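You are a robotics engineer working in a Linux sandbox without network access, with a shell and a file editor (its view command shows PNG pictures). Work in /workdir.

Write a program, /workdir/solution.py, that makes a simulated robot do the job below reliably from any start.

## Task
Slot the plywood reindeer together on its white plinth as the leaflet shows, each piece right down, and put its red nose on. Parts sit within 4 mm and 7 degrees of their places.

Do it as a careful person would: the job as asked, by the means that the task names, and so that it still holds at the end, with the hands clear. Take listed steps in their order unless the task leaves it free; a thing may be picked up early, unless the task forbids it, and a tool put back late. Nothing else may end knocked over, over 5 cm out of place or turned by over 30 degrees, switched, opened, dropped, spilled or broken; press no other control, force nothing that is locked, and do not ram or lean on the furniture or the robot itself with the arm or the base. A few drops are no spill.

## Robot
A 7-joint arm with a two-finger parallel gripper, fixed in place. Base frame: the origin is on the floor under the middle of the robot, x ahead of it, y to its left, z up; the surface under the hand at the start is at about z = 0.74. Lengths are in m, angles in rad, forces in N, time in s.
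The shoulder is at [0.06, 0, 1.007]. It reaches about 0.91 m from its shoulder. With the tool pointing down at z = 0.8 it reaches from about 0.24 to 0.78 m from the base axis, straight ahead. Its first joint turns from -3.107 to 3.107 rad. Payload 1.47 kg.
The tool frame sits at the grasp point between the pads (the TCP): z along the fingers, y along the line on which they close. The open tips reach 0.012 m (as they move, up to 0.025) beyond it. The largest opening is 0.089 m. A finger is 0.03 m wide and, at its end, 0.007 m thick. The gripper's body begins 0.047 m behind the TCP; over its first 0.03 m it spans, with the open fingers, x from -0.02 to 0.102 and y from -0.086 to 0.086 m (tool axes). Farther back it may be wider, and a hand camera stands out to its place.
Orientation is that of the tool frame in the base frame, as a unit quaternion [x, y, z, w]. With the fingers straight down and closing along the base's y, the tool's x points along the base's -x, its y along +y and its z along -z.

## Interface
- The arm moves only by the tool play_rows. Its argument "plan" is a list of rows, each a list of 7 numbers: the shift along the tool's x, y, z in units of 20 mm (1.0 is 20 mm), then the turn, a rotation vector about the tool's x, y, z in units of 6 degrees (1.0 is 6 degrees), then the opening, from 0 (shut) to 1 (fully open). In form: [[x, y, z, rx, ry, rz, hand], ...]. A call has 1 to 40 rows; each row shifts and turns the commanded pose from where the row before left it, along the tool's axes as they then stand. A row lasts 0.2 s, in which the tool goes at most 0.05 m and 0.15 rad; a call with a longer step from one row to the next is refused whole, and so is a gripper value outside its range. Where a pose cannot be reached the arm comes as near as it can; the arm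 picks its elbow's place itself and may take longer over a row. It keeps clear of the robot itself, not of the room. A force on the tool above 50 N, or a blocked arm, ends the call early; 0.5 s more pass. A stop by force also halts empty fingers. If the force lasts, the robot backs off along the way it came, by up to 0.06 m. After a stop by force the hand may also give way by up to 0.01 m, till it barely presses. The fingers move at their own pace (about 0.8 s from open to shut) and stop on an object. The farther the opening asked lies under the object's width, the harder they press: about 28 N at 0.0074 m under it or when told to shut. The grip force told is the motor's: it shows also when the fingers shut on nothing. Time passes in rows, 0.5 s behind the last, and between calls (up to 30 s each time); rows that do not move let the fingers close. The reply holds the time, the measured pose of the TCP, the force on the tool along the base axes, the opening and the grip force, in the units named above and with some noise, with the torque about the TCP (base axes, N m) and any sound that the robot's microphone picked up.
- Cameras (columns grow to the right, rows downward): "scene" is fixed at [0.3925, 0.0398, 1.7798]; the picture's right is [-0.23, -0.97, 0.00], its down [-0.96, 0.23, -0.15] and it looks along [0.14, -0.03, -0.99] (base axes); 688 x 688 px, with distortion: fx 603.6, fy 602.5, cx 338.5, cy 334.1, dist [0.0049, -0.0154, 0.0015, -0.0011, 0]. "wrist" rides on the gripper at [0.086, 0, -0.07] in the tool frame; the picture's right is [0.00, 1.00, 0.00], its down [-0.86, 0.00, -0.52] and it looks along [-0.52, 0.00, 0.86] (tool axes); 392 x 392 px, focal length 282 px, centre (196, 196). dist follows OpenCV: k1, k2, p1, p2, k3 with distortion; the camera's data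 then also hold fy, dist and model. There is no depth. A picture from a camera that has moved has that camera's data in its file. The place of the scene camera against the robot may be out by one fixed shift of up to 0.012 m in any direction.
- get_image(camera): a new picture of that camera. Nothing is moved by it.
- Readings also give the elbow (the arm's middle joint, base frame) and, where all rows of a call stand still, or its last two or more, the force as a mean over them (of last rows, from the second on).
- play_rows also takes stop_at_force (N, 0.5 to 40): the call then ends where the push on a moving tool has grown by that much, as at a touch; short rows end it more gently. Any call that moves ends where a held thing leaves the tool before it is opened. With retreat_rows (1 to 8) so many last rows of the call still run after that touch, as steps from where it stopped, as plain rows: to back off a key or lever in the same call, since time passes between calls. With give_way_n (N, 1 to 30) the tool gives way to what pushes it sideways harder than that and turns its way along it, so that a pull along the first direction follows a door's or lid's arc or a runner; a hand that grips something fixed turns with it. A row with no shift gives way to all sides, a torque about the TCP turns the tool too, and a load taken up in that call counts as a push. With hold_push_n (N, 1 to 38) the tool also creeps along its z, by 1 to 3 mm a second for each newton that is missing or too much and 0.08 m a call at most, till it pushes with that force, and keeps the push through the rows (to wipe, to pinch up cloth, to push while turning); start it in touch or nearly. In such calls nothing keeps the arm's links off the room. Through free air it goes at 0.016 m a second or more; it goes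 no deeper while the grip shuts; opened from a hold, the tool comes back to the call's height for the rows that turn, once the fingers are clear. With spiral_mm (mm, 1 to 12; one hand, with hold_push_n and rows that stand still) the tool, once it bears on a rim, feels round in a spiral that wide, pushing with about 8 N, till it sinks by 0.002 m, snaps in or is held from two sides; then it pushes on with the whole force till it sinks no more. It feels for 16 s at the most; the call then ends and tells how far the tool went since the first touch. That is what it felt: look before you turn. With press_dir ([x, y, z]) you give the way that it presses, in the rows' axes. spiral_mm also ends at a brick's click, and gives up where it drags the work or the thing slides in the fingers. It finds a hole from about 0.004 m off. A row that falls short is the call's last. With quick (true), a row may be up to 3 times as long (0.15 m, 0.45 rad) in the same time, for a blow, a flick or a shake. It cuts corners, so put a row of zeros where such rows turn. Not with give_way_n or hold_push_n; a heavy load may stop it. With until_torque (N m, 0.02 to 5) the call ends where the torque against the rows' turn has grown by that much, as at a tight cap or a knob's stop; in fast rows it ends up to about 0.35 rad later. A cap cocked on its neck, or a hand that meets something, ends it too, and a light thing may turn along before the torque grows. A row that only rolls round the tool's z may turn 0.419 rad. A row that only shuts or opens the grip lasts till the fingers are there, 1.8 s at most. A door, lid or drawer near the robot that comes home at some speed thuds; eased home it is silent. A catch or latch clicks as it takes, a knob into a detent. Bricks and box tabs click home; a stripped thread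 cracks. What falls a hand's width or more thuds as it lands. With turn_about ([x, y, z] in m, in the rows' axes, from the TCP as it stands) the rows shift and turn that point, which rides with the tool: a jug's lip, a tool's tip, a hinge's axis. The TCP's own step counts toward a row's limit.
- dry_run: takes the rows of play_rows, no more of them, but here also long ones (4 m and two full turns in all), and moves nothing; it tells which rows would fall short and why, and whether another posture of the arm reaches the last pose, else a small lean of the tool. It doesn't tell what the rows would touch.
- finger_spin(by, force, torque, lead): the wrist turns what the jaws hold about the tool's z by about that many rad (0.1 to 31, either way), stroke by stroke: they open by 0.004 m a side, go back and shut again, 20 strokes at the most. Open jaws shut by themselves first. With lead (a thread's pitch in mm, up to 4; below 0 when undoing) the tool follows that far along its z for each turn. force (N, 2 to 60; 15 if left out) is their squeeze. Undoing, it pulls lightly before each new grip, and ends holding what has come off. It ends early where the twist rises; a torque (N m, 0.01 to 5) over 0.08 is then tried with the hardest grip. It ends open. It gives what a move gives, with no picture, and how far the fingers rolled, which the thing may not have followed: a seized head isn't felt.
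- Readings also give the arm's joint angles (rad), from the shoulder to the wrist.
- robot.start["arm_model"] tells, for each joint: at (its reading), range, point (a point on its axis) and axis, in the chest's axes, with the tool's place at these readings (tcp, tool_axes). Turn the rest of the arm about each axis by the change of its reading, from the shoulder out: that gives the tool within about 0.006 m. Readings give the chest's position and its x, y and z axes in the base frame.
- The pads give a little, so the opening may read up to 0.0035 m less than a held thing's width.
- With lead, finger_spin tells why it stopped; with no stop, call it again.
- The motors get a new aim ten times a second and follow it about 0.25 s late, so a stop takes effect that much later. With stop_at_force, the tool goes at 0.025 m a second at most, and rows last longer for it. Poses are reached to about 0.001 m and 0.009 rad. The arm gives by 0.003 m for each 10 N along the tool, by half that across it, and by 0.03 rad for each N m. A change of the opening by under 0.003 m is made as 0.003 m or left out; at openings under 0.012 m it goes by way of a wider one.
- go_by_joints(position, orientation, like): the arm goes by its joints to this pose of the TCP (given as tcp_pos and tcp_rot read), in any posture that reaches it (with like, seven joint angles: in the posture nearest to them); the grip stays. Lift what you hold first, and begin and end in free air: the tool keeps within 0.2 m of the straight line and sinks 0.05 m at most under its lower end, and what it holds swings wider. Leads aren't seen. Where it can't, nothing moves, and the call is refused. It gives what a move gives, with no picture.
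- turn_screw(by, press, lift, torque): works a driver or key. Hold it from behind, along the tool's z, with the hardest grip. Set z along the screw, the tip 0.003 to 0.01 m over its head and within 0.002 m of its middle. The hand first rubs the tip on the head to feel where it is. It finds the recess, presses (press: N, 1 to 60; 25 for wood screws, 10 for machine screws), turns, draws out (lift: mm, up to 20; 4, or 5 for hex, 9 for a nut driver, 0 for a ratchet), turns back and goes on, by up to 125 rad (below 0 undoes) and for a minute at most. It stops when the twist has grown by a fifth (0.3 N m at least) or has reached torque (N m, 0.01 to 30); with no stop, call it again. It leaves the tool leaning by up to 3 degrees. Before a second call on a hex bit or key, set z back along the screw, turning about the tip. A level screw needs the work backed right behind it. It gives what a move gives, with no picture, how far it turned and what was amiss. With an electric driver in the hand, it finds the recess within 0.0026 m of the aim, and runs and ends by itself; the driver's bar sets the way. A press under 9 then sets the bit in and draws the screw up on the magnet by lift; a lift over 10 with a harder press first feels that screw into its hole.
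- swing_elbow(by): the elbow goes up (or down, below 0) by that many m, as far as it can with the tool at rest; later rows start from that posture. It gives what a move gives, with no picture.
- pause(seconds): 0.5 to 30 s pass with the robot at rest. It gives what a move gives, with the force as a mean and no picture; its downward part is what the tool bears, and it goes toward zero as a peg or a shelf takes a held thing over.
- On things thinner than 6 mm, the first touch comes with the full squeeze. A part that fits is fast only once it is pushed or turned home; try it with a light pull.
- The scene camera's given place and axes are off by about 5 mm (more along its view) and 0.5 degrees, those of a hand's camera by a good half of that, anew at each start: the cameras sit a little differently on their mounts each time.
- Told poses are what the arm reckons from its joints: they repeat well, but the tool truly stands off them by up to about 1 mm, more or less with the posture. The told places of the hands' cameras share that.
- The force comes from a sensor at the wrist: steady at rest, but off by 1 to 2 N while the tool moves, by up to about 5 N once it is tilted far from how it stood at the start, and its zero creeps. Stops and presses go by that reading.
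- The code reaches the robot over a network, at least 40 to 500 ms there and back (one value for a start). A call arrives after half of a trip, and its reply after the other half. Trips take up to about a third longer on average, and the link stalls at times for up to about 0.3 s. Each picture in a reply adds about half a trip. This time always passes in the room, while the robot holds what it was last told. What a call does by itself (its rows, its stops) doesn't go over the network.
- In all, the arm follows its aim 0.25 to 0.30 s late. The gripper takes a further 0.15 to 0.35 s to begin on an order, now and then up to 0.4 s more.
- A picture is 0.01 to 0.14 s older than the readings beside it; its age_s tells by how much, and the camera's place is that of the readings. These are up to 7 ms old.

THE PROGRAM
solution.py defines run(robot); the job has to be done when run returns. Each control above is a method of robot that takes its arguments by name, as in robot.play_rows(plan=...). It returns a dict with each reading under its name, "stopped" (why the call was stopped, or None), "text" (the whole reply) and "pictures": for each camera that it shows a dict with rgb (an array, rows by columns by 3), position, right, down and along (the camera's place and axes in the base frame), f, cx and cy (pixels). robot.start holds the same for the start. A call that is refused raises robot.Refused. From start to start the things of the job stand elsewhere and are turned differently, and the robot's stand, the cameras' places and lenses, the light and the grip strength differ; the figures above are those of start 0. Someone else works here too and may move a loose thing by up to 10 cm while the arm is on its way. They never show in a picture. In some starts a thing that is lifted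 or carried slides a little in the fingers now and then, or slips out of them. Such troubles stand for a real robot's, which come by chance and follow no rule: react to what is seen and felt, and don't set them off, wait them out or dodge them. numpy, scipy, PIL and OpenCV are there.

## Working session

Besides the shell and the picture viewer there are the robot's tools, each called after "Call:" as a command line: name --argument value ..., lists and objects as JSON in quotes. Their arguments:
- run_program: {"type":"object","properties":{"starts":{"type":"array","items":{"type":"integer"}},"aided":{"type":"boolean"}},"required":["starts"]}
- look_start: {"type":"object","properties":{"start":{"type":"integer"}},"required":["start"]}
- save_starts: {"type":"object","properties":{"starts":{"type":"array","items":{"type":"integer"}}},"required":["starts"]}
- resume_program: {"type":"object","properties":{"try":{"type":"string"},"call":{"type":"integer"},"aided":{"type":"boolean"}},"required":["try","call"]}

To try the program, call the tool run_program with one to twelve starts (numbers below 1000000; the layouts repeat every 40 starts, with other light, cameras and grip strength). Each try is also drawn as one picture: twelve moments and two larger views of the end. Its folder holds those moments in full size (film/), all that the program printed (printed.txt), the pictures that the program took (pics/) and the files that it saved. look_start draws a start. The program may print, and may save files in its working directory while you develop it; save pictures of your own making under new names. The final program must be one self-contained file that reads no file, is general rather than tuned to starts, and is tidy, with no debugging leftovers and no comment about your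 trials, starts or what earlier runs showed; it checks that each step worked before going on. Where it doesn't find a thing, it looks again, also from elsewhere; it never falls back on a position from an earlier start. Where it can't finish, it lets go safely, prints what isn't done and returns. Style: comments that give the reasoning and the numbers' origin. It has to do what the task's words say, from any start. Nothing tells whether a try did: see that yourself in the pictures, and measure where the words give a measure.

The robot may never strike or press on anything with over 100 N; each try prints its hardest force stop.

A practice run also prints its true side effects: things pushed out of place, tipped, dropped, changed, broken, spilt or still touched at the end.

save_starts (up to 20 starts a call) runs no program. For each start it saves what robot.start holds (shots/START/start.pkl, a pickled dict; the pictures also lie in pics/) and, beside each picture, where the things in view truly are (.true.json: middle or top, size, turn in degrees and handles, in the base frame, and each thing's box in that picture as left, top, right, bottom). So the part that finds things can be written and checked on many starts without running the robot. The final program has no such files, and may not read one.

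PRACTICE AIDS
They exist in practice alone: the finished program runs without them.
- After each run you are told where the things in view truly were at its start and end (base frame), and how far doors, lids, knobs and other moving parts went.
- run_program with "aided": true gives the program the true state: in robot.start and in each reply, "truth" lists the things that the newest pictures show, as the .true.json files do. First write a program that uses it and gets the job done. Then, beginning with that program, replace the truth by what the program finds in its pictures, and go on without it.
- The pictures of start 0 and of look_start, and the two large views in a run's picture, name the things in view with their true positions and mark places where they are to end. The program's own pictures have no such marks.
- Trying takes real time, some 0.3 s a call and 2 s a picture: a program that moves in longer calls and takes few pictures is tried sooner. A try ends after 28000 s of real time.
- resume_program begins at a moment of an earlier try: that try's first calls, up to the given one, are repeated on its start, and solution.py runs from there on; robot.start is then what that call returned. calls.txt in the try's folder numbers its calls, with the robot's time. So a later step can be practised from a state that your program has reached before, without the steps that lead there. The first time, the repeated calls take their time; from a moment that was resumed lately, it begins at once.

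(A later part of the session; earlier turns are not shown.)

```bash
cd /workdir && cat src/c_vision.py
```

```text
# --------------------------------------------------------------------------------------------------
# Seeing
# --------------------------------------------------------------------------------------------------

# The wrist camera in the tool frame, as given; its axes are the picture's right, down and along.
MOUNT = pose((86, 0, -70), y=-31.1, z=90)
MOUNT_ERROR = [2, 2, 4, 0.2, 0.2, 0.2]  # how far it may truly be off that, along and about its axes
ARM_ERROR = 0.5  # the tool stands off its told place by up to 1 mm
BOARD_HUE = np.array([0.22, 0.48])
SQUARE = np.ones((3, 3), np.uint8)


def hues(rgb):
    """log R/G and log G/B, which shade leaves nearly alone."""
    return -np.diff(np.log(rgb + 6), axis=-1)


def grain(rgb):
    """The steps that grain alone makes: about 3 grey levels in the dark and 3 % in the light."""
    return 3 + 0.03 * rgb.max(-1)


def colour_share(rgb, colour, white):
    """For each pixel, how surely it has the kit's colour of that name (0 to 1). Counted from
    white, the hues are: board (0.22, 0.48), brown (0.6, 0.63), red (1.5, 0), cream (0.07, 0.24)."""
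    a, b = np.moveaxis(hues(rgb) - white, -1, 0)
    light = rgb.max(-1)
    redness = a - 0.45 * np.maximum(b, 0.15)  # nil for the board, in light as in shade
    if colour == "brown":
        return ramp(redness, 0.10, 0.20) * ramp(a - b, 0.55, 0.35) * ramp(light, 16, 28)
    if colour == "red":
        return ramp(a - np.maximum(b, 0), 0.35, 0.55) * ramp(light, 20, 35)
    if colour == "cream":
        yellow = b + min(white[1], 0) * ramp(light, 235, 255)  # overexposure takes a blue cast away
        lit = ramp(b, 0.39, 0.32) * ramp(a, 0.21, 0.15)
        shaded = 0.375 * ramp(redness, 0.05, 0.0)  # lit by the board, it cannot be told from it
        return ramp(yellow, 0.07, 0.13) * ramp(light, 40, 70) * np.maximum(lit, shaded)
    if colour == "black":
        return ramp(light, 80, 50)
    if colour == "board":
        return ramp(b, 0.22, 0.32) * ramp(redness, 0.25, 0.15) * ramp(light, 30, 50)
    return ramp(np.hypot(a, b), 0.28, 0.18) * ramp(light, 70, 120)


class Picture:
    """A wrist picture, with the pose of the tool and the fingers' opening as it was taken."""

    def __init__(self, raw, tcp, opening):
        self.rgb = raw["rgb"].astype(np.float32)
        self.f, self.centre = raw["f"], np.array([raw["cx"], raw["cy"]]) - 0.5
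        # The camera's axes are told more finely than the tool's; its place less steadily.
        axes = Rotation.from_matrix(np.array([raw["right"], raw["down"], raw["along"]]).T)
        self.tool = pose(tcp)
        self.tool[:3, :3] = axes.as_matrix() @ MOUNT[:3, :3].T
        self.fingers = make_fingers(opening)
        self.shares = {}

    @cached_property
    def steps(self):
        """Per pixel, how plainly an edge passes there (0 to 1)."""
        smooth = cv2.GaussianBlur(self.rgb, (0, 0), 0.7)
        clear = norm(np.dstack(np.gradient(smooth, axis=(0, 1))), axis=2) / grain(smooth)
        return clear / (clear + 2)

    def shifted(self, shift):
        """The same picture, taken as if from a slightly different place."""
        other = copy(self)
        other.tool = pose(shift) @ self.tool
        return other

    def shows(self, pixels, margin=0):
        last = np.array(self.rgb.shape[1::-1]) - 1
        return ((pixels >= margin) & (pixels <= last - margin)).all(-1)


def read(image, pixels, smooth=cv2.INTER_LINEAR):
    """The image's values at a table of pixel positions; nil outside it."""
    return cv2.remap(image, pixels.astype(np.float32), None, smooth)


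class Eyes:
    """Finds things of known shape in wrist pictures and measures their poses."""

    def __init__(self, board, things):
        self.board, self.things = board, things
        self.mount = MOUNT
        self.white = np.array([0.03, 0.09])  # the hue of white in middling light, till it is measured
        self.dice = np.random.default_rng(0)

    def share(self, picture, colour):
        key = colour, tuple(self.white)
        if key not in picture.shares:
            smooth = cv2.GaussianBlur(picture.rgb, (0, 0), 0.6)
            picture.shares[key] = colour_share(smooth, colour, self.white).astype(np.float32)
        return picture.shares[key]

    def eye(self, picture):
        return apply(picture.tool, self.mount[:3, 3])

    def project(self, picture, points):
        p = apply(inv(picture.tool @ self.mount), points)
        return p[..., :2] / np.maximum(p[..., 2:], 1) * picture.f + picture.centre

    def others(self, thing):
        return [other for other in self.things if other.pose is not None and other is not thing]

    def hidden(self, tool, points, things):
        """Which of the points (base frame) lie behind one of the things, with the tool at tool."""
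        hidden = np.zeros(len(points), bool)
        for thing in things:
            local = inv(thing.pose_at(tool))
            eye, own = apply(local @ tool, self.mount[:3, 3]), apply(local, points)
            for solid in thing.solids:
                hidden[~hidden] = solid.hides(eye, own[~hidden])
        return hidden

    def covered(self, picture, things):
        """The pixels that the things cover."""
        mask = np.zeros(picture.rgb.shape[:2], np.uint8)
        for thing in things:
            T = thing.pose_at(picture.tool)
            for solid in thing.solids:
                for polygon in solid.polygons(apply(inv(T), self.eye(picture))):
                    pixels = np.clip(self.project(picture, apply(T, polygon)), -9999, 9999)
                    cv2.fillPoly(mask, [pixels.round().astype(np.int32)], 1)
        return mask

    # Finding, by colour ---------------------------------------------------------------------------

    def on_table(self, picture):
        """The pixels that look down on this table; the wall and the next table are cream too."""
        rows, columns = np.indices(picture.rgb.shape[:2])
        camera = inv(self.board.pose) @ picture.tool @ self.mount
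        rays = np.dstack([(np.dstack([columns, rows]) - picture.centre) / picture.f, rows * 0 + 1])
        x, y, z = np.moveaxis(rays @ camera[:3, :3].T, -1, 0)
        length = (camera[2, 3] + BOARD_THICKNESS) / np.maximum(-z, 1e-6)
        return (abs(camera[0, 3] + length * x) < TABLE_END) & (camera[1, 3] + length * y < 300)

    def evidence(self, thing, picture):
        """Per pixel: up to 1 where it has the thing's colour, -0.6 where not, and 0 where the
        fingers, another piece or the leaflet may hide it or be mistaken for it."""
        rivals = [other for other in self.others(thing) if other.colour not in ("white", "board")]
        free = 1 - cv2.dilate(self.covered(picture, [picture.fingers, *rivals]), SQUARE)
        # Where two colours meet, a line of mixed pixels may have the thing's colour: drop it.
        share = cv2.morphologyEx(self.share(picture, thing.colour), cv2.MORPH_OPEN, SQUARE)
        return (1.6 * share - 0.6) * free * self.on_table(picture)

    def top_view(self, pictures, images, xs, ys, height):
        """The images' mean on a level plane, as a table over xs and ys; 0 where none shows it."""
        points = lattice(xs, ys, [height]).reshape(len(xs), len(ys), 3)
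        total = count = 0
        for picture, image in zip(pictures, images):
            pixels = self.project(picture, points)
            free = 1 - self.covered(picture, [picture.fingers]).astype(np.float32)
            total, count = total + read(image * free, pixels), count + read(free, pixels)
        return total / np.maximum(count, 1)

    def find_slab(self, thing, pictures, height):
        """Puts the thing on the level patch of its colour and size that has other colours all
        round it. Its x points to the robot's right, its y away from the robot."""
        cell, (length, width) = 5.0, thing.shapes[0].high / 5.0
        xs, ys = np.arange(150, 1000, cell), np.arange(-700, 700, cell)
        shares = [self.share(picture, thing.colour) for picture in pictures]
        image, best = self.top_view(pictures, shares, xs, ys, height), -np.inf
        offsets = np.arange(-int(1.3 * length) - 5, int(1.3 * length) + 6)
        grid = lattice(offsets, offsets, [0]).reshape(len(offsets), -1, 3)
        for yaw in np.arange(-180, 0, 2):
            x, y, _ = np.moveaxis(abs(apply(pose(z=-yaw), grid)), -1, 0)
            outside = np.maximum(x - length, y - width)
            inner, ring = outside < 0, (outside >= 0) & (outside < 5)
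            match = cv2.filter2D(image, -1, inner / inner.sum() - ring / ring.sum())
            if match.max() > best:
                best, (i, j) = match.max(), np.unravel_index(match.argmax(), match.shape)
                thing.pose = pose((xs[i], ys[j], height), z=yaw)
        return best

    def balance_white(self, pictures):
        """Takes the colour cast from the board, since the white plinth is often overexposed."""
        pixels = [picture.rgb[self.covered(picture, [self.board]) * self.share(picture, "board") > 0.5]
                  for picture in pictures]
        self.white = np.median(hues(np.vstack(pixels)), 0) - BOARD_HUE

    def guesses(self, piece, pictures, places):
        """Starts for a search, at those of the places that have the piece's colour in all pictures
        that show them: poses upright, lying flat and turned anyhow, each lot with its spread."""
        votes = np.zeros(len(places))
        for picture in pictures:
            wide = cv2.dilate(self.evidence(piece, picture), SQUARE)
            seen = np.concatenate([read(wide, self.project(picture, part[None]))[0]
                                   for part in np.array_split(places, len(places) // 30000 + 1)])
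            votes += np.where(seen < 0, 3 * seen, seen)
        if votes.max() < 0.5:
            return []
        chance, count, lots = ramp(votes / votes.max(), 0.3, 1) ** 2, 4000, []
        for tilts, sway in ((np.zeros((count, 3)), 0),
                            (self.dice.choice([-90, 90], (count, 1)) * [1, 0, 0], 0),
                            (Rotation.random(count, self.dice).as_rotvec(degrees=True), 12)):
            middles = self.dice.choice(places, count, p=chance / chance.sum())
            spins = twisted(np.c_[middles, self.dice.uniform(0, 360, (count, 1)) * UP])
            poses = spins @ twisted(np.c_[0 * tilts, tilts]) @ pose(-piece.middle)
            lots.append((poses, np.array([8, 8, 8, sway, sway, 12])))
        return lots if piece.flat else lots[:1]

    def overlap(self, thing, poses, pictures, images):
        """For each pose, the sum of the images over the pixels that the thing would cover."""
        (points, areas), total = thing.patches, 0
        for picture, image in zip(pictures, images):
            T = inv(picture.tool @ self.mount) @ poses
            p = apply(T, points)
            depth = np.maximum(p[..., 2], 30)
            size = np.maximum(-dot(areas @ np.swapaxes(T[:, :3, :3], 1, 2), p), 0) / depth ** 3
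            pixels = p[..., :2] / depth[..., None] * picture.f + picture.centre
            total = total + dot(size, read(image, pixels)) * picture.f ** 2
        return total

    def climb(self, piece, poses, spread, pictures, sharp):
        """Improves the best of the poses by ever smaller random steps about the piece's middle
        (spread: three shifts and three turns), and gives the few that end best."""
        soft = [cv2.GaussianBlur(image, (0, 0), 1.5) for image in sharp]
        scores = self.overlap(piece, poses, pictures, soft)
        for scale, count, images in ((1, 24, soft), (0.5, 12, soft), (0.25, 6, sharp), (0.12, 3, sharp)):
            poses = piece.distinct(poses[np.argsort(-scores)[:600]], count)
            for _ in range(4):
                steps = self.dice.normal(size=(len(poses), 40, 6)) * spread * scale
                steps[:, 0] = 0
                middles = twisted(np.c_[apply(poses, piece.middle), np.zeros((len(poses), 3))])
                trials = middles[:, None] @ twisted(steps) @ (inv(middles) @ poses)[:, None]
                tried = self.overlap(piece, trials.reshape(-1, 4, 4), pictures, images).reshape(-1, 40)
                poses, scores = trials[np.arange(len(poses)), tried.argmax(1)], tried.max(1)
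        return poses[scores > 0.7 * scores.max()]

    def search(self, piece, pictures, lots, possible):
        """Gives the piece the possible pose, reached from any of the lots of starts, that best
        agrees with the pictures in both colour and edges. Gives the share of edges that agree."""
        sharp = [self.evidence(piece, picture) for picture in pictures]
        results = [(0.0, 0.0, piece.pose)]
        for poses, spread in lots:
            for piece.pose in self.climb(piece, poses, spread, pictures, sharp):
                agreement = self.fit([piece], pictures, 0.4 * spread + 0.5, about=pose(piece.place))
                score = sum((image * self.covered(picture, [piece])).sum()
                            for picture, image in zip(pictures, sharp))
                if possible(piece):
                    results.append((agreement * score, agreement, piece.pose))
        _, agreement, piece.pose = max(results, key=lambda result: result[0])
        return agreement

    # Measuring, by edges --------------------------------------------------------------------------

    def visible_edges(self, thing, picture):
        """Edge points (the thing's frame), their pixels, outward normals there, silhouette flags."""
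        T = thing.pose_at(picture.tool)
        eye = apply(inv(T), self.eye(picture))
        point, out, rim = map(np.concatenate, zip(*(shape.edges(eye) for shape in thing.shapes)))
        pixels, sight = self.project(picture, apply(T, point)), unit(eye - point)
        others = [other for other in (*self.others(thing), picture.fingers) if other is not thing]
        # Both sides of an edge must be in sight, or another thing's edge would be taken for it.
        keep = picture.shows(pixels, 5)
        keep[keep] = ~self.hidden(picture.tool, apply(T, point + 0.8 * out)[keep], [*others, thing])
        keep[keep] = ~self.hidden(picture.tool, apply(T, point - out + 1.5 * sight)[keep], others)
        point, out, rim, pixels = point[keep], out[keep], rim[keep], pixels[keep]
        along = np.cross(out, sight[keep])
        normals = unit(self.project(picture, apply(T, point + 0.1 * along)) - pixels)[:, ::-1] * [1, -1]
        outward = self.project(picture, apply(T, point + 0.1 * out)) - pixels
        return point, pixels, normals * np.sign(dot(normals, outward))[:, None], rim

    def find_edges(self, picture, colour, pixels, normals, rim, reach):
        """Looks along each normal, up to reach pixels each way, for a step that has the thing's
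        colour on its inner side. Gives its offset, and how much to trust it (0 to 1)."""
        s = np.arange(-reach - 2.5, reach + 2.6, 0.5)
        line = pixels[:, None] + s[:, None] * normals[:, None]
        aside = (normals[:, ::-1] * [1, -1])[:, None]
        rgb = sum(read(picture.rgb, line + k * aside, cv2.INTER_CUBIC) for k in (-1, 0, 1)) / 3
        share = read(self.share(picture, colour), line)
        step = norm(rgb[:, 5:-3] - rgb[:, 3:-5], axis=2)
        before, here, after = step[:, :-2], step[:, 1:-1], step[:, 2:]
        inner, outer, s = share[:, 1:-9], share[:, 9:-1], s[5:-5]
        clear = here / grain(rgb[:, 5:-5])
        trust = clear ** 2 / (clear ** 2 + 4) * (clear > 0.8) * (here >= before) * (here > after)
        trust *= np.where(rim[:, None], (0.15 + 0.85 * inner) * (1 - 0.6 * outer), 0.4 * inner * outer)
        rows, best = np.arange(len(pixels)), (trust * here ** 0.5 * np.exp(-(s / reach) ** 2)).argmax(1)
        a, b, c = before[rows, best], here[rows, best], after[rows, best]
        peak = np.clip((a - c) / np.minimum(2 * (a - 2 * b + c), -1e-6), -0.5, 0.5)
        return s[best] + 0.5 * peak, trust[rows, best]

    def calibrate(self, pictures):
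        """The camera sits up to 5 mm off its given place. The open fingers, which stand still in
        all pictures, seem to be off by as much the other way. Gives the share of edges that agree."""
        still = copy(pictures[0])
        still.rgb, still.shares = np.mean([picture.rgb for picture in pictures], 0), {}
        still.fingers, self.mount = make_fingers(OPEN), MOUNT
        agreement = self.fit([still.fingers], [still], MOUNT_ERROR, (24, 12, 5, 2, 2), about=MOUNT)
        self.mount = inv(still.fingers.pose) @ MOUNT
        return agreement

    def fit(self, group, pictures, sigma, reaches=(6, 3, 2), about=None):
        """Moves the things of the group, as one, till their edges lie on those in the pictures.

        sigma tells how well the pose was known before: three shifts and three turns, in the frame
        about (the first thing's, if left out). Gives the share of the visible silhouette that was
        found in its place."""
        about = group[0].pose if about is None else about
        before = [thing.pose for thing in group]
        # Further unknowns: glare, which moves all edges of a bright thing outward (px), and the
        # arm's own error, which shifts each of several pictures in its own way.
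        sigma = np.r_[sigma, 0.5, np.full(3 * len(pictures), ARM_ERROR if len(pictures) > 1 else 1e-3)]
        x, agreement = np.zeros(len(sigma)), 0.0

        def misses(x):
            move = about @ twisted(x[:6]) @ inv(about)
            return np.concatenate([dot(self.project(view, apply(parent @ move, points)) - found, normals)
                                   for view, parent, points, found, normals in seen]) + x[6] * rim

        for reach in reaches:
            seen, marks = [], []
            for index, shift in enumerate(x[7:].reshape(-1, 3)):
                view = pictures[index].shifted(-about[:3, :3] @ shift)
                for thing, first in zip(group, before):
                    points, pixels, normals, rim = self.visible_edges(thing, view)
                    if len(points):
                        offset, trust = self.find_edges(view, thing.colour, pixels, normals, rim, reach)
                        seen.append((view, view.tool if thing.held else np.eye(4), apply(first, points),
                                     pixels + offset[:, None] * normals, normals))
                        marks.append(np.c_[trust, rim, np.full(len(rim), index)])
            if not seen:
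                return 0.0
            trust, rim, source = np.vstack(marks).T
            miss = misses(x)
            slopes = np.stack([(misses(x + 0.01 * e) - miss) / 0.01 for e in np.eye(len(x))[:7]], 1)
            slopes = np.hstack([slopes, *(slopes[:, :3] * (source == index)[:, None]
                                          for index in range(len(pictures)))])
            # An edge is found to 0.2 px, but its neighbours share its error: each counts as 1 px.
            change = np.zeros(len(x))
            for width in np.geomspace(reach, reach / 4, 6):
                weight = trust / (1 + ((miss + slopes @ change) / width) ** 2) ** 2
                normal = slopes.T @ (weight[:, None] * slopes) + np.diag(sigma ** -2.0)
                change = -np.linalg.solve(normal, slopes.T @ (weight * miss) + x / sigma ** 2)
            x = x + change
            for thing, first in zip(group, before):
                thing.pose = about @ twisted(x[:6]) @ inv(about) @ first
            good = (abs(miss + slopes @ change) < 1.0) & (trust > 0.2)
            agreement = good @ rim / max(rim.sum(), 20)
        return agreement

    def find_slide(self, piece, before, now):
        """How the held piece has slid and turned between the pads from one picture to the other,
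        as a pose in the tool frame. A held plate is seen edge on, too thin to be fitted anew; but
        the steps of shade at its corners can be followed."""
        points, pixels, normals, rim = self.visible_edges(piece, before)
        offset, trust = self.find_edges(before, piece.colour, pixels, normals, rim, 3)
        useful = (abs(normals[:, 1]) > 0.5) & (trust > 0.05)  # only edges across the fingers tell
        if not useful.any():
            return np.eye(4)
        points, found = apply(piece.pose, points[useful]), (pixels + offset[:, None] * normals)[useful]
        # It is gravity that moves the piece, with the hand as it stood then, now, or in between.
        fall, blend, turn = lattice(spaced(0, 45, 0.5), (0, 0.5, 1), spaced(-20, 20, 1) * piece.flat).T
        down = unit(-(np.outer(blend, now.tool[2, :3]) + np.outer(1 - blend, before.tool[2, :3])) * [1, 0, 1])
        pads = pose((0, 0, fingertip(PLY) - 10))
        moves = pads @ twisted(np.c_[fall[:, None] * down, np.outer(turn, [0, 1, 0])]) @ inv(pads)
        lever = np.cross(piece.place - pads[:3, 3], down)[:, 1] * np.sign(turn)
        doubt = 0.08 * (fall + abs(turn) > 0) + 0.004 * fall + np.where(lever > 6, 0.01, 0.05) * abs(turn)
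        flow = self.project(now, apply(now.tool @ moves, points)) - self.project(now, apply(now.tool, points))
        plain = read(before.steps, found[None])[0]
        match = np.minimum(read(now.steps, found + flow), 1.1 * plain) @ plain / (plain @ plain)
        return moves[(match - doubt).argmax()]

    def flat_score(self, nose, picture, axes):
        """For each axis, how well a flat across it explains the nose's outline. The outline's
        middle and size are fitted anew for each axis, since the flat has biased them."""
        points, pixels, normals, rim = self.visible_edges(nose, picture)
        offset, trust = self.find_edges(picture, nose.colour, pixels, normals, rim, 6)
        sight = self.eye(picture) - nose.place
        offset = offset + NOSE.cut(axes, unit(sight), unit(points - NOSE.centre)) * picture.f / norm(sight)
        terms, miss = np.c_[normals, np.ones(len(rim))], offset - np.median(offset, 1)[:, None]
        for _ in range(3):
            weighted = (trust / (1 + miss ** 2))[:, None] * terms.T
            amounts = np.linalg.solve(weighted @ terms + 0.1 * np.eye(3), weighted @ offset[..., None])
            miss = offset - (terms @ amounts)[..., 0]
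        return -np.log1p((miss / 0.5) ** 2) @ trust

    def hole_score(self, nose, picture, axes):
        """For each axis, how much darker the place of the hole is than the smooth shading of the
        ball would make it. A hole is at least a third darker; a fifth counts as nothing."""
        def in_sight(normals):
            points = nose.place + NOSE.radius * normals
            return ~self.hidden(picture.tool, points, [*self.others(nose), picture.fingers])

        def terms(normals):
            return np.c_[normals, normals[:, 2] ** 2, np.ones(len(normals))]

        red, sight = np.log(picture.rgb[..., 0] + 10), unit(self.eye(picture) - nose.place)
        front = all_round(600)
        front = front[(front @ sight > 0.35) & in_sight(front)]
        if len(front) < 20:
            return 0
        light = read(red, self.project(picture, nose.place + NOSE.radius * front[None]))[0]
        weight = np.ones(len(front))
        for _ in range(5):  # highlights and the hole itself get ever less weight
            shading = np.linalg.lstsq(terms(front) * weight[:, None], light * weight, rcond=None)[0]
            weight = 1 / (1 + ((terms(front) @ shading - light) / 0.08) ** 2)
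        holes = apply(tipped(axes), np.vstack([circle(NOSE.hole, 10), circle(NOSE.hole / 2, 5)]) - NOSE.centre)
        dark = (terms(-axes) @ shading)[:, None] - read(red, self.project(picture, nose.place + holes))
        return (np.clip(dark, -0.1, 0.6).mean(1) - 0.2) * np.maximum(-axes @ sight - 0.1, 0) * in_sight(-axes)

    def find_axis(self, nose, pictures):
        """Turns the nose about its centre till it explains the pictures: seen from the side its
        flat cuts the round outline, and from the front its hole is dark. On a level floor it
        either stands on the flat, which spans 36 degrees round the axis, or leans well beyond it."""
        axes = all_round(1500)
        axes = np.vstack([UP, axes[angle_between(axes, UP) > 45]])
        centre, score = nose.place, np.zeros(len(axes))
        for picture in pictures:
            nose.pose = pose(centre - NOSE.centre)
            if self.fit([nose], [picture], [1.5, 1.5, 1.5, 0.01, 0.01, 0.01], (4, 2, 2)) > 0.3:
                # A plain flat scores about 20 and a plain hole 0.3; this weighs them alike.
                score += self.flat_score(nose, picture, axes) + 60 * self.hole_score(nose, picture, axes)
        nose.pose = pose(centre) @ tipped(axes[score.argmax()]) @ pose(-NOSE.centre)
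```

```bash
cd /workdir && cat src/d_arm.py src/e_plan.py | head -c 29000
```

```text
# --------------------------------------------------------------------------------------------------
# Moving
# --------------------------------------------------------------------------------------------------

OPEN = 88.8  # the widest opening


class Setback(Exception):
    """A step did not work. The job goes on from a new look at things."""


class Slipped(Setback):
    """What the hand held has left it."""


class NoWay(Setback):
    """No clear way was found; the arm has not moved."""


def hand_pose(place, yaw, lean=0):
    """Fingers down; at yaw 180 they close along y and the camera is on the far side. A lean tips
    the hand toward the camera's side, which lowers the camera."""
    return pose(place, z=yaw, y=180 - lean)


def view_pose(target, distance, yaw, pitch):
    """The tool's pose when the camera looks at target, pitch degrees off straight down."""
    camera = pose(target, z=yaw, y=180 - pitch) @ pose((0, 0, -distance), z=90)
    return camera @ inv(MOUNT)


def swing_and_spin(T):
    """The tool's attitude as a swing away from straight down, and a spin about the upright that
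    is counted from 'camera away from the robot', where the last joint is in mid range."""
    swing = turn_between(-UP, T[..., :3, 2])
    x_axis = Rotation.from_rotvec(-swing, degrees=True).apply(T[..., :3, 0].copy())
    return swing, wrap(heading(x_axis) - heading(T[..., :3, 3]))


def between(a, b, step):
    """Poses from a (left out) to b, at most step mm and 7 degrees apart. The hand never spins
    through 'camera toward the robot', where the last joint has its ends."""
    ends = []
    for T in (a, b):
        swing, spin = swing_and_spin(T)
        ends.append(np.r_[T[:3, 3], swing, 180 + spin + heading(T[:3, 3])])
    change = ends[1] - ends[0]
    count = int(max(norm(change[:3]) / step, (norm(change[3:6]) + abs(change[6])) / 7)) + 1
    return [twisted(v[:6]) @ hand_pose((0, 0, 0), v[6]) for v in np.linspace(*ends, count + 1)[1:]]


class Arm:
    """The robot's calls, in millimetres and poses."""

    def __init__(self, robot):
        self.robot, self.reply = robot, robot.start
        self.shoulder = 1000 * np.add(robot.start["chest position"], robot.start["arm_model"]["point"][1])
        self.opening = OPEN  # as asked for

    @property
    def pose(self):
        T = pose(1000 * np.array(self.reply["tcp_pos"]))
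        T[:3, :3] = Rotation.from_quat(self.reply["tcp_rot"]).as_matrix()
        return T

    @property
    def width(self):
        return 1000 * self.reply["width"]

    @property
    def elbow(self):
        return 1000 * np.array(self.reply["elbow"])

    def call(self, control, **arguments):
        try:
            return getattr(self.robot, control)(**arguments)
        except self.robot.Refused as refusal:
            raise NoWay(f"{control} was refused: {refusal}") from None

    def rows(self, path):
        poses = np.array([self.pose, *path])
        steps = twist_of(inv(poses[:-1]) @ poses[1:]) / [20, 20, 20, 6, 6, 6]
        return [[*map(float, step), float(self.opening / OPEN)] for step in steps]

    def can_follow(self, path):
        """Asks the robot whether all of the path is in reach; one call takes 40 rows."""
        path = [path[i] for i in np.unique(np.linspace(0, len(path) - 1, 40).round().astype(int))]
        return "every row is in reach" in self.call("dry_run", plan=self.rows(path))["text"]

    def play(self, rows, **guard):
        """Gives whether the guard ended the rows; any other stop is a setback."""
        for first in range(0, len(rows), 40):
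            self.reply = self.call("play_rows", plan=rows[first:first + 40], **guard)
            stopped = self.reply["stopped"]
            if stopped and "left the tool" in stopped:
                raise Slipped("the piece slipped out of the fingers")
            if stopped and not guard:
                raise Setback(stopped)
            if stopped:
                return True
        return False

    def follow(self, path, touch=None):
        """Goes along the path and comes to rest. With touch (N) it goes slowly and stops at that
        force; gives whether it did."""
        rows = self.rows([*path, path[-1], path[-1]])
        touched = self.play(rows, stop_at_force=touch) if touch else self.play(rows)
        if not touched and norm(self.pose[:3, 3] - path[-1][:3, 3]) > 12:
            raise Setback("the arm fell short of its goal")
        return touched

    def straight(self, goal, step=15, touch=None):
        return self.follow(between(self.pose, goal, step), touch)

    def feel_for_hole(self):
        """Presses down lightly and feels round in a spiral, 4 mm wide."""
        self.play(self.rows([self.pose] * 3), hold_push_n=6, spiral_mm=4, press_dir=(-self.pose[2, :3]).tolist())

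    def grip(self, opening):
        self.opening = min(opening, OPEN)
        self.play([[0, 0, 0, 0, 0, 0, float(self.opening / OPEN)]])

    def unfold(self, goal):
        """Goes to goal by the joints, into the posture that has the elbow up and all joints in mid
        range. On straight paths the arm picks its own posture, which drifts toward their ends."""
        bearing = float(np.radians(heading(goal[:3, 3])))
        turn = Rotation.from_matrix(goal[:3, :3]).as_quat()
        self.reply = self.call("go_by_joints", position=(goal[:3, 3] / 1000).tolist(),
                               orientation=turn.tolist(), like=[bearing, 0, 0, 2, 0, 1, bearing])
        if self.reply["stopped"]:
            raise Setback(self.reply["stopped"])
        self.reply = self.call("pause", seconds=0.5)

    def raise_elbow(self, height):
        self.reply = self.call("swing_elbow", by=float(height / 1000))

    def picture(self):
        raw = self.call("get_image", camera="wrist")["pictures"]["wrist"]
        return Picture(raw, self.pose[:3, 3], self.width)


# --------------------------------------------------------------------------------------------------
# Planning: where the hand has room, how to take a piece, and where to put it
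# --------------------------------------------------------------------------------------------------

# The hand behind the fingers, as boxes in the tool frame: palm, body, a block opposite the camera,
# the camera, its bracket, and the wrist. Measured in scene pictures, with 3 mm added all round.
HAND = np.array([((-25, 25), (-53, 53), (-90, -46)), ((-40, 40), (-53, 53), (-163, -87)),
                 ((-61, -27), (-23, 23), (-138, -82)), ((69, 120), (-20, 20), (-108, -65)),
                 ((34, 93), (-9, 9), (-143, -82)), ((-51, 51), (-51, 51), (-293, -157))])
GAP = 9.0  # how much wider than a piece the fingers open
STANDOFF = 40.0  # the straight way to and from a grip
LIFT = 25.0  # the straight way up from where a piece lies; rails and pegs are 12 mm high at most
HOVER = 40.0  # a carried piece comes no nearer to its slot at speed, since it may have slid down


@dataclass(eq=False)
class Grip:
    pose: np.ndarray  # the tool's, in the piece's frame
    width: float
    cost: float = 0  # all costs are counted in degrees of lean that would be as unwelcome
    hold: tuple = ()  # the same for grips that take the piece at the same place


@dataclass
class Transfer:
    grip: Grip
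    target: np.ndarray  # the piece's pose at the end
    short: float  # how far over that it is let go
    seats: bool  # whether the target is its seat


def hand_limits(opening, margin, sweep=0.0):
    """Lower and upper corners of the hand's boxes, grown by margin and drawn out backward by sweep."""
    limits = np.vstack([finger_limits(opening), HAND]) + [-margin, margin]
    return limits[..., 0] - [0, 0, sweep], limits[..., 1]


def any_inside(points, low, high):
    near = points[((points > low.min(0)) & (points < high.max(0))).all(1)][:, None]
    return ((near > low) & (near < high)).all(2).any()


def pinch(width, lean, depth):
    """The tool's pose for a pinch at the origin of a frame whose z points down and whose y is the
    closing line. The pads' lowest corner is depth under the origin, and the strip of the pads that
    is level with the origin is centred on it."""
    pad = apply(pose(y=-lean), lattice(np.linspace(-15, 15, 31), [0], np.linspace(-25, 0, 26)))
    down = depth - pad[:, 2].max()
    middle = pad[abs(pad[:, 2] + down) < 3, 0].mean()
    return pose((-middle, 0, down), y=-lean) @ pose((0, 0, -fingertip(width)))


# Near the table the hand can lean 60 degrees with the camera on top, and 30 with it underneath.
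LEANS = (0, -15, 15, -22, 22, -30, 30, -45, -60)


@cache
def plate_grips(piece):
    """Grips by the faces, from any side; and by the edges, which can turn a lying piece upright."""
    # Each face grip is turned about a point of the pads, 10 mm behind the tips.
    hands = [pose(y=turn) @ hand_pose((0, 0, fingertip(PLY) - 10), yaw)
             for turn, yaw in lattice(np.arange(-180, 180, 10), (0, 180))]
    holds = [(x, z + 10, 6 * rank) for rank, (x, z) in enumerate(FACE_HOLDS[piece.kind])]
    holds += [(x, z, 80) for x, y, z in piece.patches[0][::2] if y < 0]  # at need, anywhere
    grips = [Grip(pose((x, 0, z)) @ T, PLY, cost, (x, z)) for x, z, cost in holds for T in hands]
    for rank, (x, z, direction, width, play) in enumerate(EDGE_HOLDS[piece.kind]):
        # The tips stop 1.5 or 3 mm short of the far face, which may lie on the table.
        pinches = [(pinch(width, lean, PLY / 2 - short), 8 * short) for lean in LEANS for short in (1.5, 3)]
        for face, flip, shift in lattice((-90, 90), (0, 180), spaced(-play, play, 4)):
            frame = pose((x, 0, z), y=-direction, x=face, z=90 + flip) @ pose((shift, 0, 0))
            grips += [Grip(frame @ T, width, 40 + 10 * rank + 2 * abs(shift) + cost, (x, z, direction))
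                      for T, cost in pinches]
    return grips


def ball_grips(piece):
    """Grips from all round. A pad on the flat, which spans 36 degrees round the axis, would turn
    the nose in the fingers; so the closing line should keep 50 degrees off the axis."""
    width, grips = 2 * NOSE.radius, []
    for yaw, lean in lattice(np.arange(0, 360, 15), LEANS):
        frame = inv(piece.pose) @ hand_pose(piece.place, yaw, lean)
        on_flat = abs(frame[2, 1]) > np.cos(np.radians(50))
        for x, depth in BALL_HOLDS:
            cost = 1.5 * abs(x) + 6 * (7 - depth) + 200 * on_flat
            grips.append(Grip(frame @ pose((x, 0, depth - fingertip(width))), width, cost, (yaw % 180,)))
    return grips


def rough_grips(piece):
    """For a plate that is caught in an odd attitude: the hand comes from above and closes on any
    part that it can get round. The pads then turn the plate in line with them."""
    grips = []
    for hold, (yaw, lean) in product(piece.patches[0][::3], lattice(np.arange(0, 360, 20), (0, -25, 25))):
        point = apply(piece.pose, hold)
        T = inv(piece.pose) @ hand_pose(point, yaw, lean) @ pose((0, 0, 4 - fingertip(PLY)))
        x, y, z = apply(inv(T), piece.skin).T
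        y = y[(abs(x) < 16) & (z < fingertip(PLY))]
        if PLY < np.ptp(y) < 35:
            cost = 2 * np.ptp(y) + 0.5 * norm((point - piece.place)[:2])
            grips.append(Grip(T @ pose((0, (y.min() + y.max()) / 2, 0)), np.ptp(y), cost, tuple(hold)))
    return grips


class Space:
    """The free space among the known things, with one of them left out."""

    def __init__(self, board, plinth, things, shoulder, at_need=False):
        cloud = np.vstack([apply(thing.pose, thing.skin) for thing in (board, *things)])
        self.cloud = cloud[np.argsort(cloud[:, 2])]
        self.tree = cKDTree(self.cloud, balanced_tree=False, compact_nodes=False)
        self.board, self.plinth, self.shoulder, self.at_need = board, plinth, shoulder, at_need
        self.table = board.pose[2, 3] - BOARD_THICKNESS

    def heights(self, points):
        """How high the points are over what lies under them: the table, the board or the plinth."""
        heights = points[:, 2] - self.table
        for slab in (self.board, self.plinth):
            local = apply(inv(slab.pose), points)
            heights = np.where((abs(local[:, :2]) < slab.shapes[0].high).all(1), local[:, 2], heights)
        return heights

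    def gaps(self, points, most):
        """How near each point is to anything, up to most."""
        gaps, _ = self.tree.query(points, distance_upper_bound=most)
        return np.minimum(gaps, np.minimum(points[:, 2] - self.table, most))

    def gap(self, points, most):
        return self.gaps(points, most).min()

    def bears(self, piece):
        """Whether the piece could rest where it is thought to be, neither sunk in nor afloat,
        allowing for the error of pictures from afar."""
        points = apply(piece.pose, piece.skin)
        return (self.heights(points) < -5).mean() < 0.15 and self.gap(points, 15) < 15

    def posture(self, T):
        """With the elbow up: the elbow, the wrist joint, how much reach is left, and the wrist's
        bend and roll. From the arm's model: the links are 298 and 351 mm long, the forearm's axis
        is 12.75 degrees off its link, and the wrist joint is 247 behind and 76 beside the TCP."""
        def across(v, axis):
            return unit(v - dot(v, axis)[..., None] * axis)

        z = T[..., :3, 2]
        point = T[..., :3, 3] - 247 * z - self.shoulder
        forearm = unit(unit(point) - 0.5 * UP)
        for _ in range(3):
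            wrist = point - 76 * across(forearm, z)
            span = norm(wrist, axis=-1, keepdims=True)
            line, above = unit(wrist), across(UP, unit(wrist))
            angle = np.arccos(np.clip((351 ** 2 + span ** 2 - 298 ** 2) / (2 * 351 * span), -1, 1))
            forearm = np.cos(angle + 0.2225) * line - np.sin(angle + 0.2225) * above
        elbow = wrist + 351 * (np.sin(angle) * above - np.cos(angle) * line)
        roll = angle_between(across(z, forearm), -across(line + above, forearm))
        return elbow + self.shoulder, wrist + self.shoulder, 649 - span[..., 0], angle_between(forearm, z), roll

    def strain(self, T):
        """How awkward a pose is, in degrees of lean. It is infinite where the arm would be nearly
        stretched out or folded up; and, unless there is need, where the wrist is nearly straight
        or rolled far, since the elbow then has to swing wide for a small move."""
        _, _, reach, bend, roll = self.posture(T)
        swing, spin = swing_and_spin(T)
        # For each measure: where it begins to matter, its limit, and the cost there and beyond.
        wrist = 60 if self.at_need else np.inf
        measures = [(reach, 32, 6, 45, np.inf), (reach, 440, 510, 45, np.inf), (bend, 35, 15, 50, wrist),
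                    (roll, 75, 120, 45, wrist), (abs(spin), 120, 160, 40, np.inf), (norm(swing, axis=-1), 0, 95, 57, np.inf)]
        shares = [(ramp(value, easy, limit), cost, beyond) for value, easy, limit, cost, beyond in measures]
        return 0.05 * abs(spin) + sum(np.where(share < 1, share * cost, beyond) for share, cost, beyond in shares)

    def clear(self, T, opening, margin, sweep=0.0):
        """Whether hand and forearm stay margin away from everything, and within the table's ends."""
        low, high = hand_limits(opening, margin, sweep)
        corners = apply(T, np.where(lattice(*[(0, 1)] * 3)[:, None], high, low).reshape(-1, 3))
        lowest = corners[:, 2].min()
        # With the elbow out of place, the wrist joint may hang under a leaning hand.
        hanging = T[2, 3] - 247 * T[2, 2] - 76 * norm(T[:2, 2]) - 60
        aside = abs(apply(inv(self.board.pose), corners)[:, 0]).max()
        if min(lowest, hanging) < self.table or aside > TABLE_END:
            return False
        points = self.cloud[np.searchsorted(self.cloud[:, 2], lowest):]
        if any_inside(apply(inv(T), points), low, high):
            return False
        # The wrist joint's housing is up to 75 mm thick from its middle, the forearm less.
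        elbow, wrist, *_ = self.posture(T)
        return self.gap(np.linspace(wrist, elbow, 7)[:5], 110) > 75 + margin

    def within_reach(self, T):
        """The pose, drawn in toward the shoulder as far as is needed."""
        while self.posture(T)[2] < 15:
            T = pose(10 * unit(self.shoulder - T[:3, 3]) * [1, 1, 0]) @ T
        return T

    def gate(self, T, opening):
        """The pose drawn back along the fingers till the hand is 8 mm clear of everything, or as
        far as it has room to. Between there and T the hand moves straight and slowly."""
        for back in range(10, 160, 10):
            farther = T @ pose((0, 0, -10))
            if back > STANDOFF and (self.clear(T, opening, 8) or not self.clear(farther, opening, 0)):
                break
            if self.posture(farther)[2] < 3:
                break
            T = farther
        return T

    def route(self, start, goal, opening, load=None):
        """The lowest way, up, across and down, that keeps 25 mm from everything once it is away
        from its ends, or less if it must; None if there is none. load: a held piece's points in
        the tool frame."""
        def passable(T):
            away = min(norm(T[:3, 3] - start[:3, 3]) - 6, norm(T[:3, 3] - goal[:3, 3]))
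            margin = np.clip(0.5 * away, -3, most)
            return (self.posture(T)[2] > 2 and self.clear(T, opening, margin)
                    and (load is None or margin <= 0 or self.gap(apply(T, load), margin) == margin))

        def free(a, b):
            path = between(a, b, 12)  # tried in a scattered order, which finds a hindrance sooner
            return all(passable(path[i]) for i in np.argsort(np.arange(len(path)) % 5, kind="stable"))

        def corner(end, height):
            """Straight over an end if that can be reached from it, else off to one side."""
            slants = np.array([(0, 0, 1), (0, -0.4, 1), (0, 0.4, 1), (-0.4, 0, 1), (0.4, 0, 1)])
            corners = (self.within_reach(pose(slant * (height - end[2, 3])) @ end) for slant in slants)
            return next((T for T in corners if free(end, T)), None)

        def through(*stops):
            """Each leg ends with two rows at rest, or the lagging arm would cut the corner."""
            step = 1.5 * most + 5 if load is None else most + 5
            return [T for a, b in zip(stops, stops[1:]) for T in (*between(a, b, step), b, b)][:-2]

        top = max(start[2, 3], goal[2, 3])
        for most in (25, 12, 5, 2):
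            if free(start, goal):
                return through(start, goal)
            for height in np.arange(top, max(top + 1, self.table + 400), 30):
                a, b = corner(start, height), corner(goal, height)
                if a is not None and b is not None and free(a, b):
                    return through(start, a, b, goal)
        return None


class Planner:
    """Lists ways to move one piece nearer to its seat, the best first."""

    def __init__(self, piece, space, failed=()):
        """failed: holds that are not to be used."""
        self.piece, self.space, self.failed = piece, space, failed
        self.grips = plate_grips(piece) if piece.flat else ball_grips(piece)
        self.seats = piece.parent.pose @ piece.seat @ piece.twins
        self.fits, self.takes = {}, {}

    def slides(self, way, most):
        """Shifts along way, 5 mm apart, as far as the piece goes without running into anything.
        One that is stuck in a slot seems a little sunk in from the first; that may not get worse."""
        def sunk(shift):
            return (self.space.gaps(core + shift, 2) < 2).sum()

        core = apply(self.piece.pose, self.piece.core)
        limit = 1.5 * sunk(0) + 1
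        return [5 * way, *takewhile(lambda shift: sunk(shift) <= limit, np.outer(range(10, most + 1, 5), way))]

    @cached_property
    def lift(self):
        """The shift that gets the piece 6 mm clear of everything, or as clear as can be: straight
        up, which is a long way if it is stuck in a slot, or else aslant from under an overhang."""
        skin, options = apply(self.piece.pose, self.piece.skin), []
        for way in unit(np.vstack([UP, circle(0.6, 12) + UP, circle(3, 12) + UP])):
            options += [(self.space.gap(skin + shift, 6), -abs(norm(shift) - LIFT), shift) for shift in self.slides(way, 75)]
            gap, _, shift = max(options, key=lambda option: option[:2])
            if gap == 6:
                break
        return shift

    def sorted_grips(self, grips, *places):
        """(cost, grip, places) for all picks of one pose from each stack of places, by rising cost."""
        if not grips:
            return
        poses, costs = np.array([g.pose for g in grips]), np.array([g.cost for g in grips], float)
        for stack in places:
            strains = self.space.strain((stack[None] @ poses[:, None]).reshape(-1, 4, 4))
            far = norm(apply(stack, self.piece.middle) - self.piece.place, axis=1)
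            costs = costs[..., None] + strains.reshape(len(grips), *[1] * (costs.ndim - 1), -1) + far / 20
        for flat in np.argsort(costs, None)[:np.isfinite(costs).sum()]:
            index, *picks = np.unravel_index(flat, costs.shape)
            if self.fits_hand(grips[index]):
                yield costs.flat[flat], grips[index], *(stack[pick] for stack, pick in zip(places, picks))

    def fits_hand(self, grip):
        """Whether the open hand gets round the piece without touching it."""
        if grip not in self.fits:
            points = apply(inv(grip.pose), self.piece.skin)
            self.fits[grip] = not any_inside(points, *hand_limits(grip.width + GAP, 1.0, STANDOFF))
        return self.fits[grip]

    def can_take(self, grip, place, lift):
        """Whether the hand has room to come in, close, and lift the piece from place."""
        key, T, clear = (grip, place.tobytes()), place @ grip.pose, self.space.clear
        if key not in self.takes:
            self.takes[key] = (grip.hold not in self.failed
                               and clear(T, grip.width, 0.6) and clear(T, grip.width + GAP, 0.6, STANDOFF)
                               and clear(pose(lift) @ T, grip.width, 1.0)
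                               and self.space.strain(T @ pose((0, 0, -STANDOFF))) < np.inf)
        return self.takes[key]

    def shortfall(self, grip, target, seats):
        """How far over target the hand must let go to have room; None if that is too far. In a
        slot, the piece slides the rest of the way if it is 9 mm in. Elsewhere it may drop 8 mm,
        unless it would topple or roll away."""
        def has_room(height):
            T = raised(target @ grip.pose, height)
            return clear(T, grip.width, margin) and clear(T, grip.width + GAP, margin, STANDOFF)

        clear, margin = self.space.clear, 1.2 if seats else 0.6
        drop = 8 if self.piece.flat and target[2, 2] < 0.99 else 0
        most, top = (self.piece.travel - 9, self.piece.travel + HOVER) if seats else (drop, LIFT)
        above = [raised(target @ grip.pose, height) for height in spaced(most, top, 12)]
        if not (has_room(most) and self.space.strain(above[-1]) < np.inf
                and all(clear(T, grip.width, margin) for T in above)):
            return None
        return next(height for height in spaced(0, most, 2) if has_room(height))

    def resting(self, attitude):
        """Poses of the piece on the bare table before the board. It leans as it does in the given
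        pose, and is turned about the upright in steps of 15 degrees."""
        spots = apply(self.space.board.pose, lattice((-300, -150, 0, 150, 300), [-235], [-BOARD_THICKNESS]))
        foot = apply(attitude, self.piece.middle)
        foot[2] = apply(attitude, self.piece.skin)[:, 2].min()
        return twisted([(*spot, 0, 0, yaw) for spot in spots for yaw in range(0, 360, 15)]) @ pose(-foot) @ attitude

    def transfers(self):
        def usable(grips):
            return [grip for _, grip, _ in self.sorted_grips(grips, here[None])
                    if self.can_take(grip, here, self.lift)]

        here = self.piece.pose
        # The nose goes onto its peg only from an upright stand, where its axis is known exactly.
        if self.piece.flat or angle_between(here[:3, 2], UP) < 10:
            yield from self.ways_to_seat(here[None])
        takes = usable(self.grips)
        if takes:
            yield from self.ways_to_lay_out(takes[:300]) if self.piece.flat else self.ways_to_right(takes)
        yield from self.ways_to_set_down(takes, here)
        if self.piece.flat and abs(here[2, 1]) < 0.97:  # more than 14 degrees off lying flat
            yield from self.ways_to_set_down(usable(rough_grips(self.piece)), here)

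    def ways_to_seat(self, here):
        """Each millimetre that the piece is left to slide by itself counts as 2 degrees of lean."""
        found = []
        for cost, grip, place, seat in self.sorted_grips(self.grips, here, self.seats):
            short = self.shortfall(grip, seat, True) if self.can_take(grip, place, self.lift) else None
            if short is not None:
                found.append((cost + 1.2 * short, Transfer(grip, seat, short, True)))
                found.sort(key=lambda way: way[0])
            while found and found[0][0] <= cost:
                yield found.pop(0)[1]
        yield from (transfer for _, transfer in found)

    def ways_to_lay_out(self, takes):
        """A plate is put in the open, turned so that it can go on from there: stood up, to be taken
        to its seat by the faces; or laid flat, to be seated or stood up by the edges."""
        stands = self.resting(pose())
        flats = np.vstack([self.resting(pose(x=face)) for face in (-90, 90)])
        faces = [grip for grip in self.grips if grip.width == PLY]
        edges = [grip for grip in self.grips if grip.width > PLY]
        for rests, grips, ends in ((stands, faces, self.seats), (flats, edges, self.seats), (flats, edges, stands[::7])):
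            onward, tried = [], set()
            for _, grip, end in self.sorted_grips(grips, ends):
                if len(onward) < 30 and grip not in onward and self.shortfall(grip, end, ends is self.seats) is not None:
                    onward.append(grip)
            for _, grip, rest in self.sorted_grips(onward, rests):
                if rest.tobytes() not in tried and self.can_take(grip, rest, LIFT * UP):
                    tried.add(rest.tobytes())
                    yield from islice(self.ways_to_rest(takes, rest[None]), 2)

    def ways_to_right(self, takes):
        """The nose is set down as near upright as the hand can turn it: within 30 degrees it
        rights itself, else the next transfer goes on from where it settles."""
        options = []
        for grip, lean in product(takes, LEANS):
            hand = hand_pose((0, 0, 0), 0, lean)
            turn = hand @ inv(grip.pose)
            pads = apply(hand, [(x, 0, fingertip(grip.width)) for x in (-15, 15)])
            if pads[:, 2].min() > apply(turn, self.piece.skin)[:, 2].min() + 1:
                effort = self.space.strain(self.piece.pose @ grip.pose) + 0.6 * abs(lean) + grip.cost
                options.append((3 * max(angle_between(turn[:3, 2], UP), 8) + effort, grip, turn))
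        for _, grip, turn in sorted(options, key=lambda option: option[0])[:60]:
            yield from islice(self.ways_to_rest([grip], self.resting(turn)), 1)

    def ways_to_set_down(self, grips, place):
        """The piece is moved into the open as it is, to settle there as it will. But a plate that
        could stay standing on a wrong edge is leant over, so that it comes to lie flat."""
        leans = [0]
        if self.piece.flat and place[2, 2] < 0.98 and abs(place[2, 1]) < 0.5:
            leans = np.array([40, -40]) - np.degrees(np.arcsin(place[2, 1]))
        edge = unit(np.cross(place[:3, 1], UP))
        rests = np.vstack([self.resting(twisted([0, 0, 0, *(lean * edge)]) @ place) for lean in leans])
        for grip in grips:
            yield from islice(self.ways_to_rest([grip], rests), 2)

    def ways_to_rest(self, grips, rests):
        for _, grip, rest in self.sorted_grips(grips, rests):
            short = self.shortfall(grip, rest, False)
            if short is not None and self.space.gap(apply(raised(rest, 12), self.piece.skin), 10) == 10:
                yield Transfer(grip, rest, short, False)

    def shoves(self):
        """Level shifts that would give the piece more room overhead, the best first."""
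        def room(shift):
            return sum(self.space.gaps(skin[::5] + shift + height * UP, height).mean() for height in (15, 35, 70))

        skin = apply(self.piece.pose, self.piece.skin)
        shifts = [shift for way in circle(1, 16) for shift in self.slides(way, 60)[2:]]
        gains = np.array([room(shift) - room(0) - norm(shift) / 10 for shift in shifts])
        return [shifts[index] for index in np.argsort(-gains) if gains[index] > 0]

    def pushes(self):
        """Where no grip has
```

```bash
cd /workdir && cat src/d_arm.py src/e_plan.py | tail -c +29001
```

```text
 room, the shut fingers push the piece toward the open, their lowest
        corner 2 mm over the floor. Gives the tool's poses before and after each such push."""
        skin, hands = apply(self.piece.pose, self.piece.skin), []
        for yaw, lean in lattice(range(0, 360, 30), (0, -30, 30, -45, -60)):
            T = hand_pose(self.piece.place, yaw, lean) @ pose((-15 * np.sign(lean), 0, -fingertip(0)))
            hands.append(raised(T, skin[:, 2].min() + 2 - self.piece.place[2]))
        strains = self.space.strain(np.array(hands))
        for shift, index in product(self.shoves(), np.argsort(strains)[:np.isfinite(strains).sum()]):
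            start, back = hands[index], pose(-3 * unit(shift))
            while any_inside(apply(inv(start), skin), *hand_limits(0, 2, STANDOFF)):
                start = back @ start
            end = pose(shift) @ inv(back) @ start
            if all(self.space.clear(T, 0, 0.8, STANDOFF) for T in (start, end, *between(start, end, 8))):
                yield start, end
```

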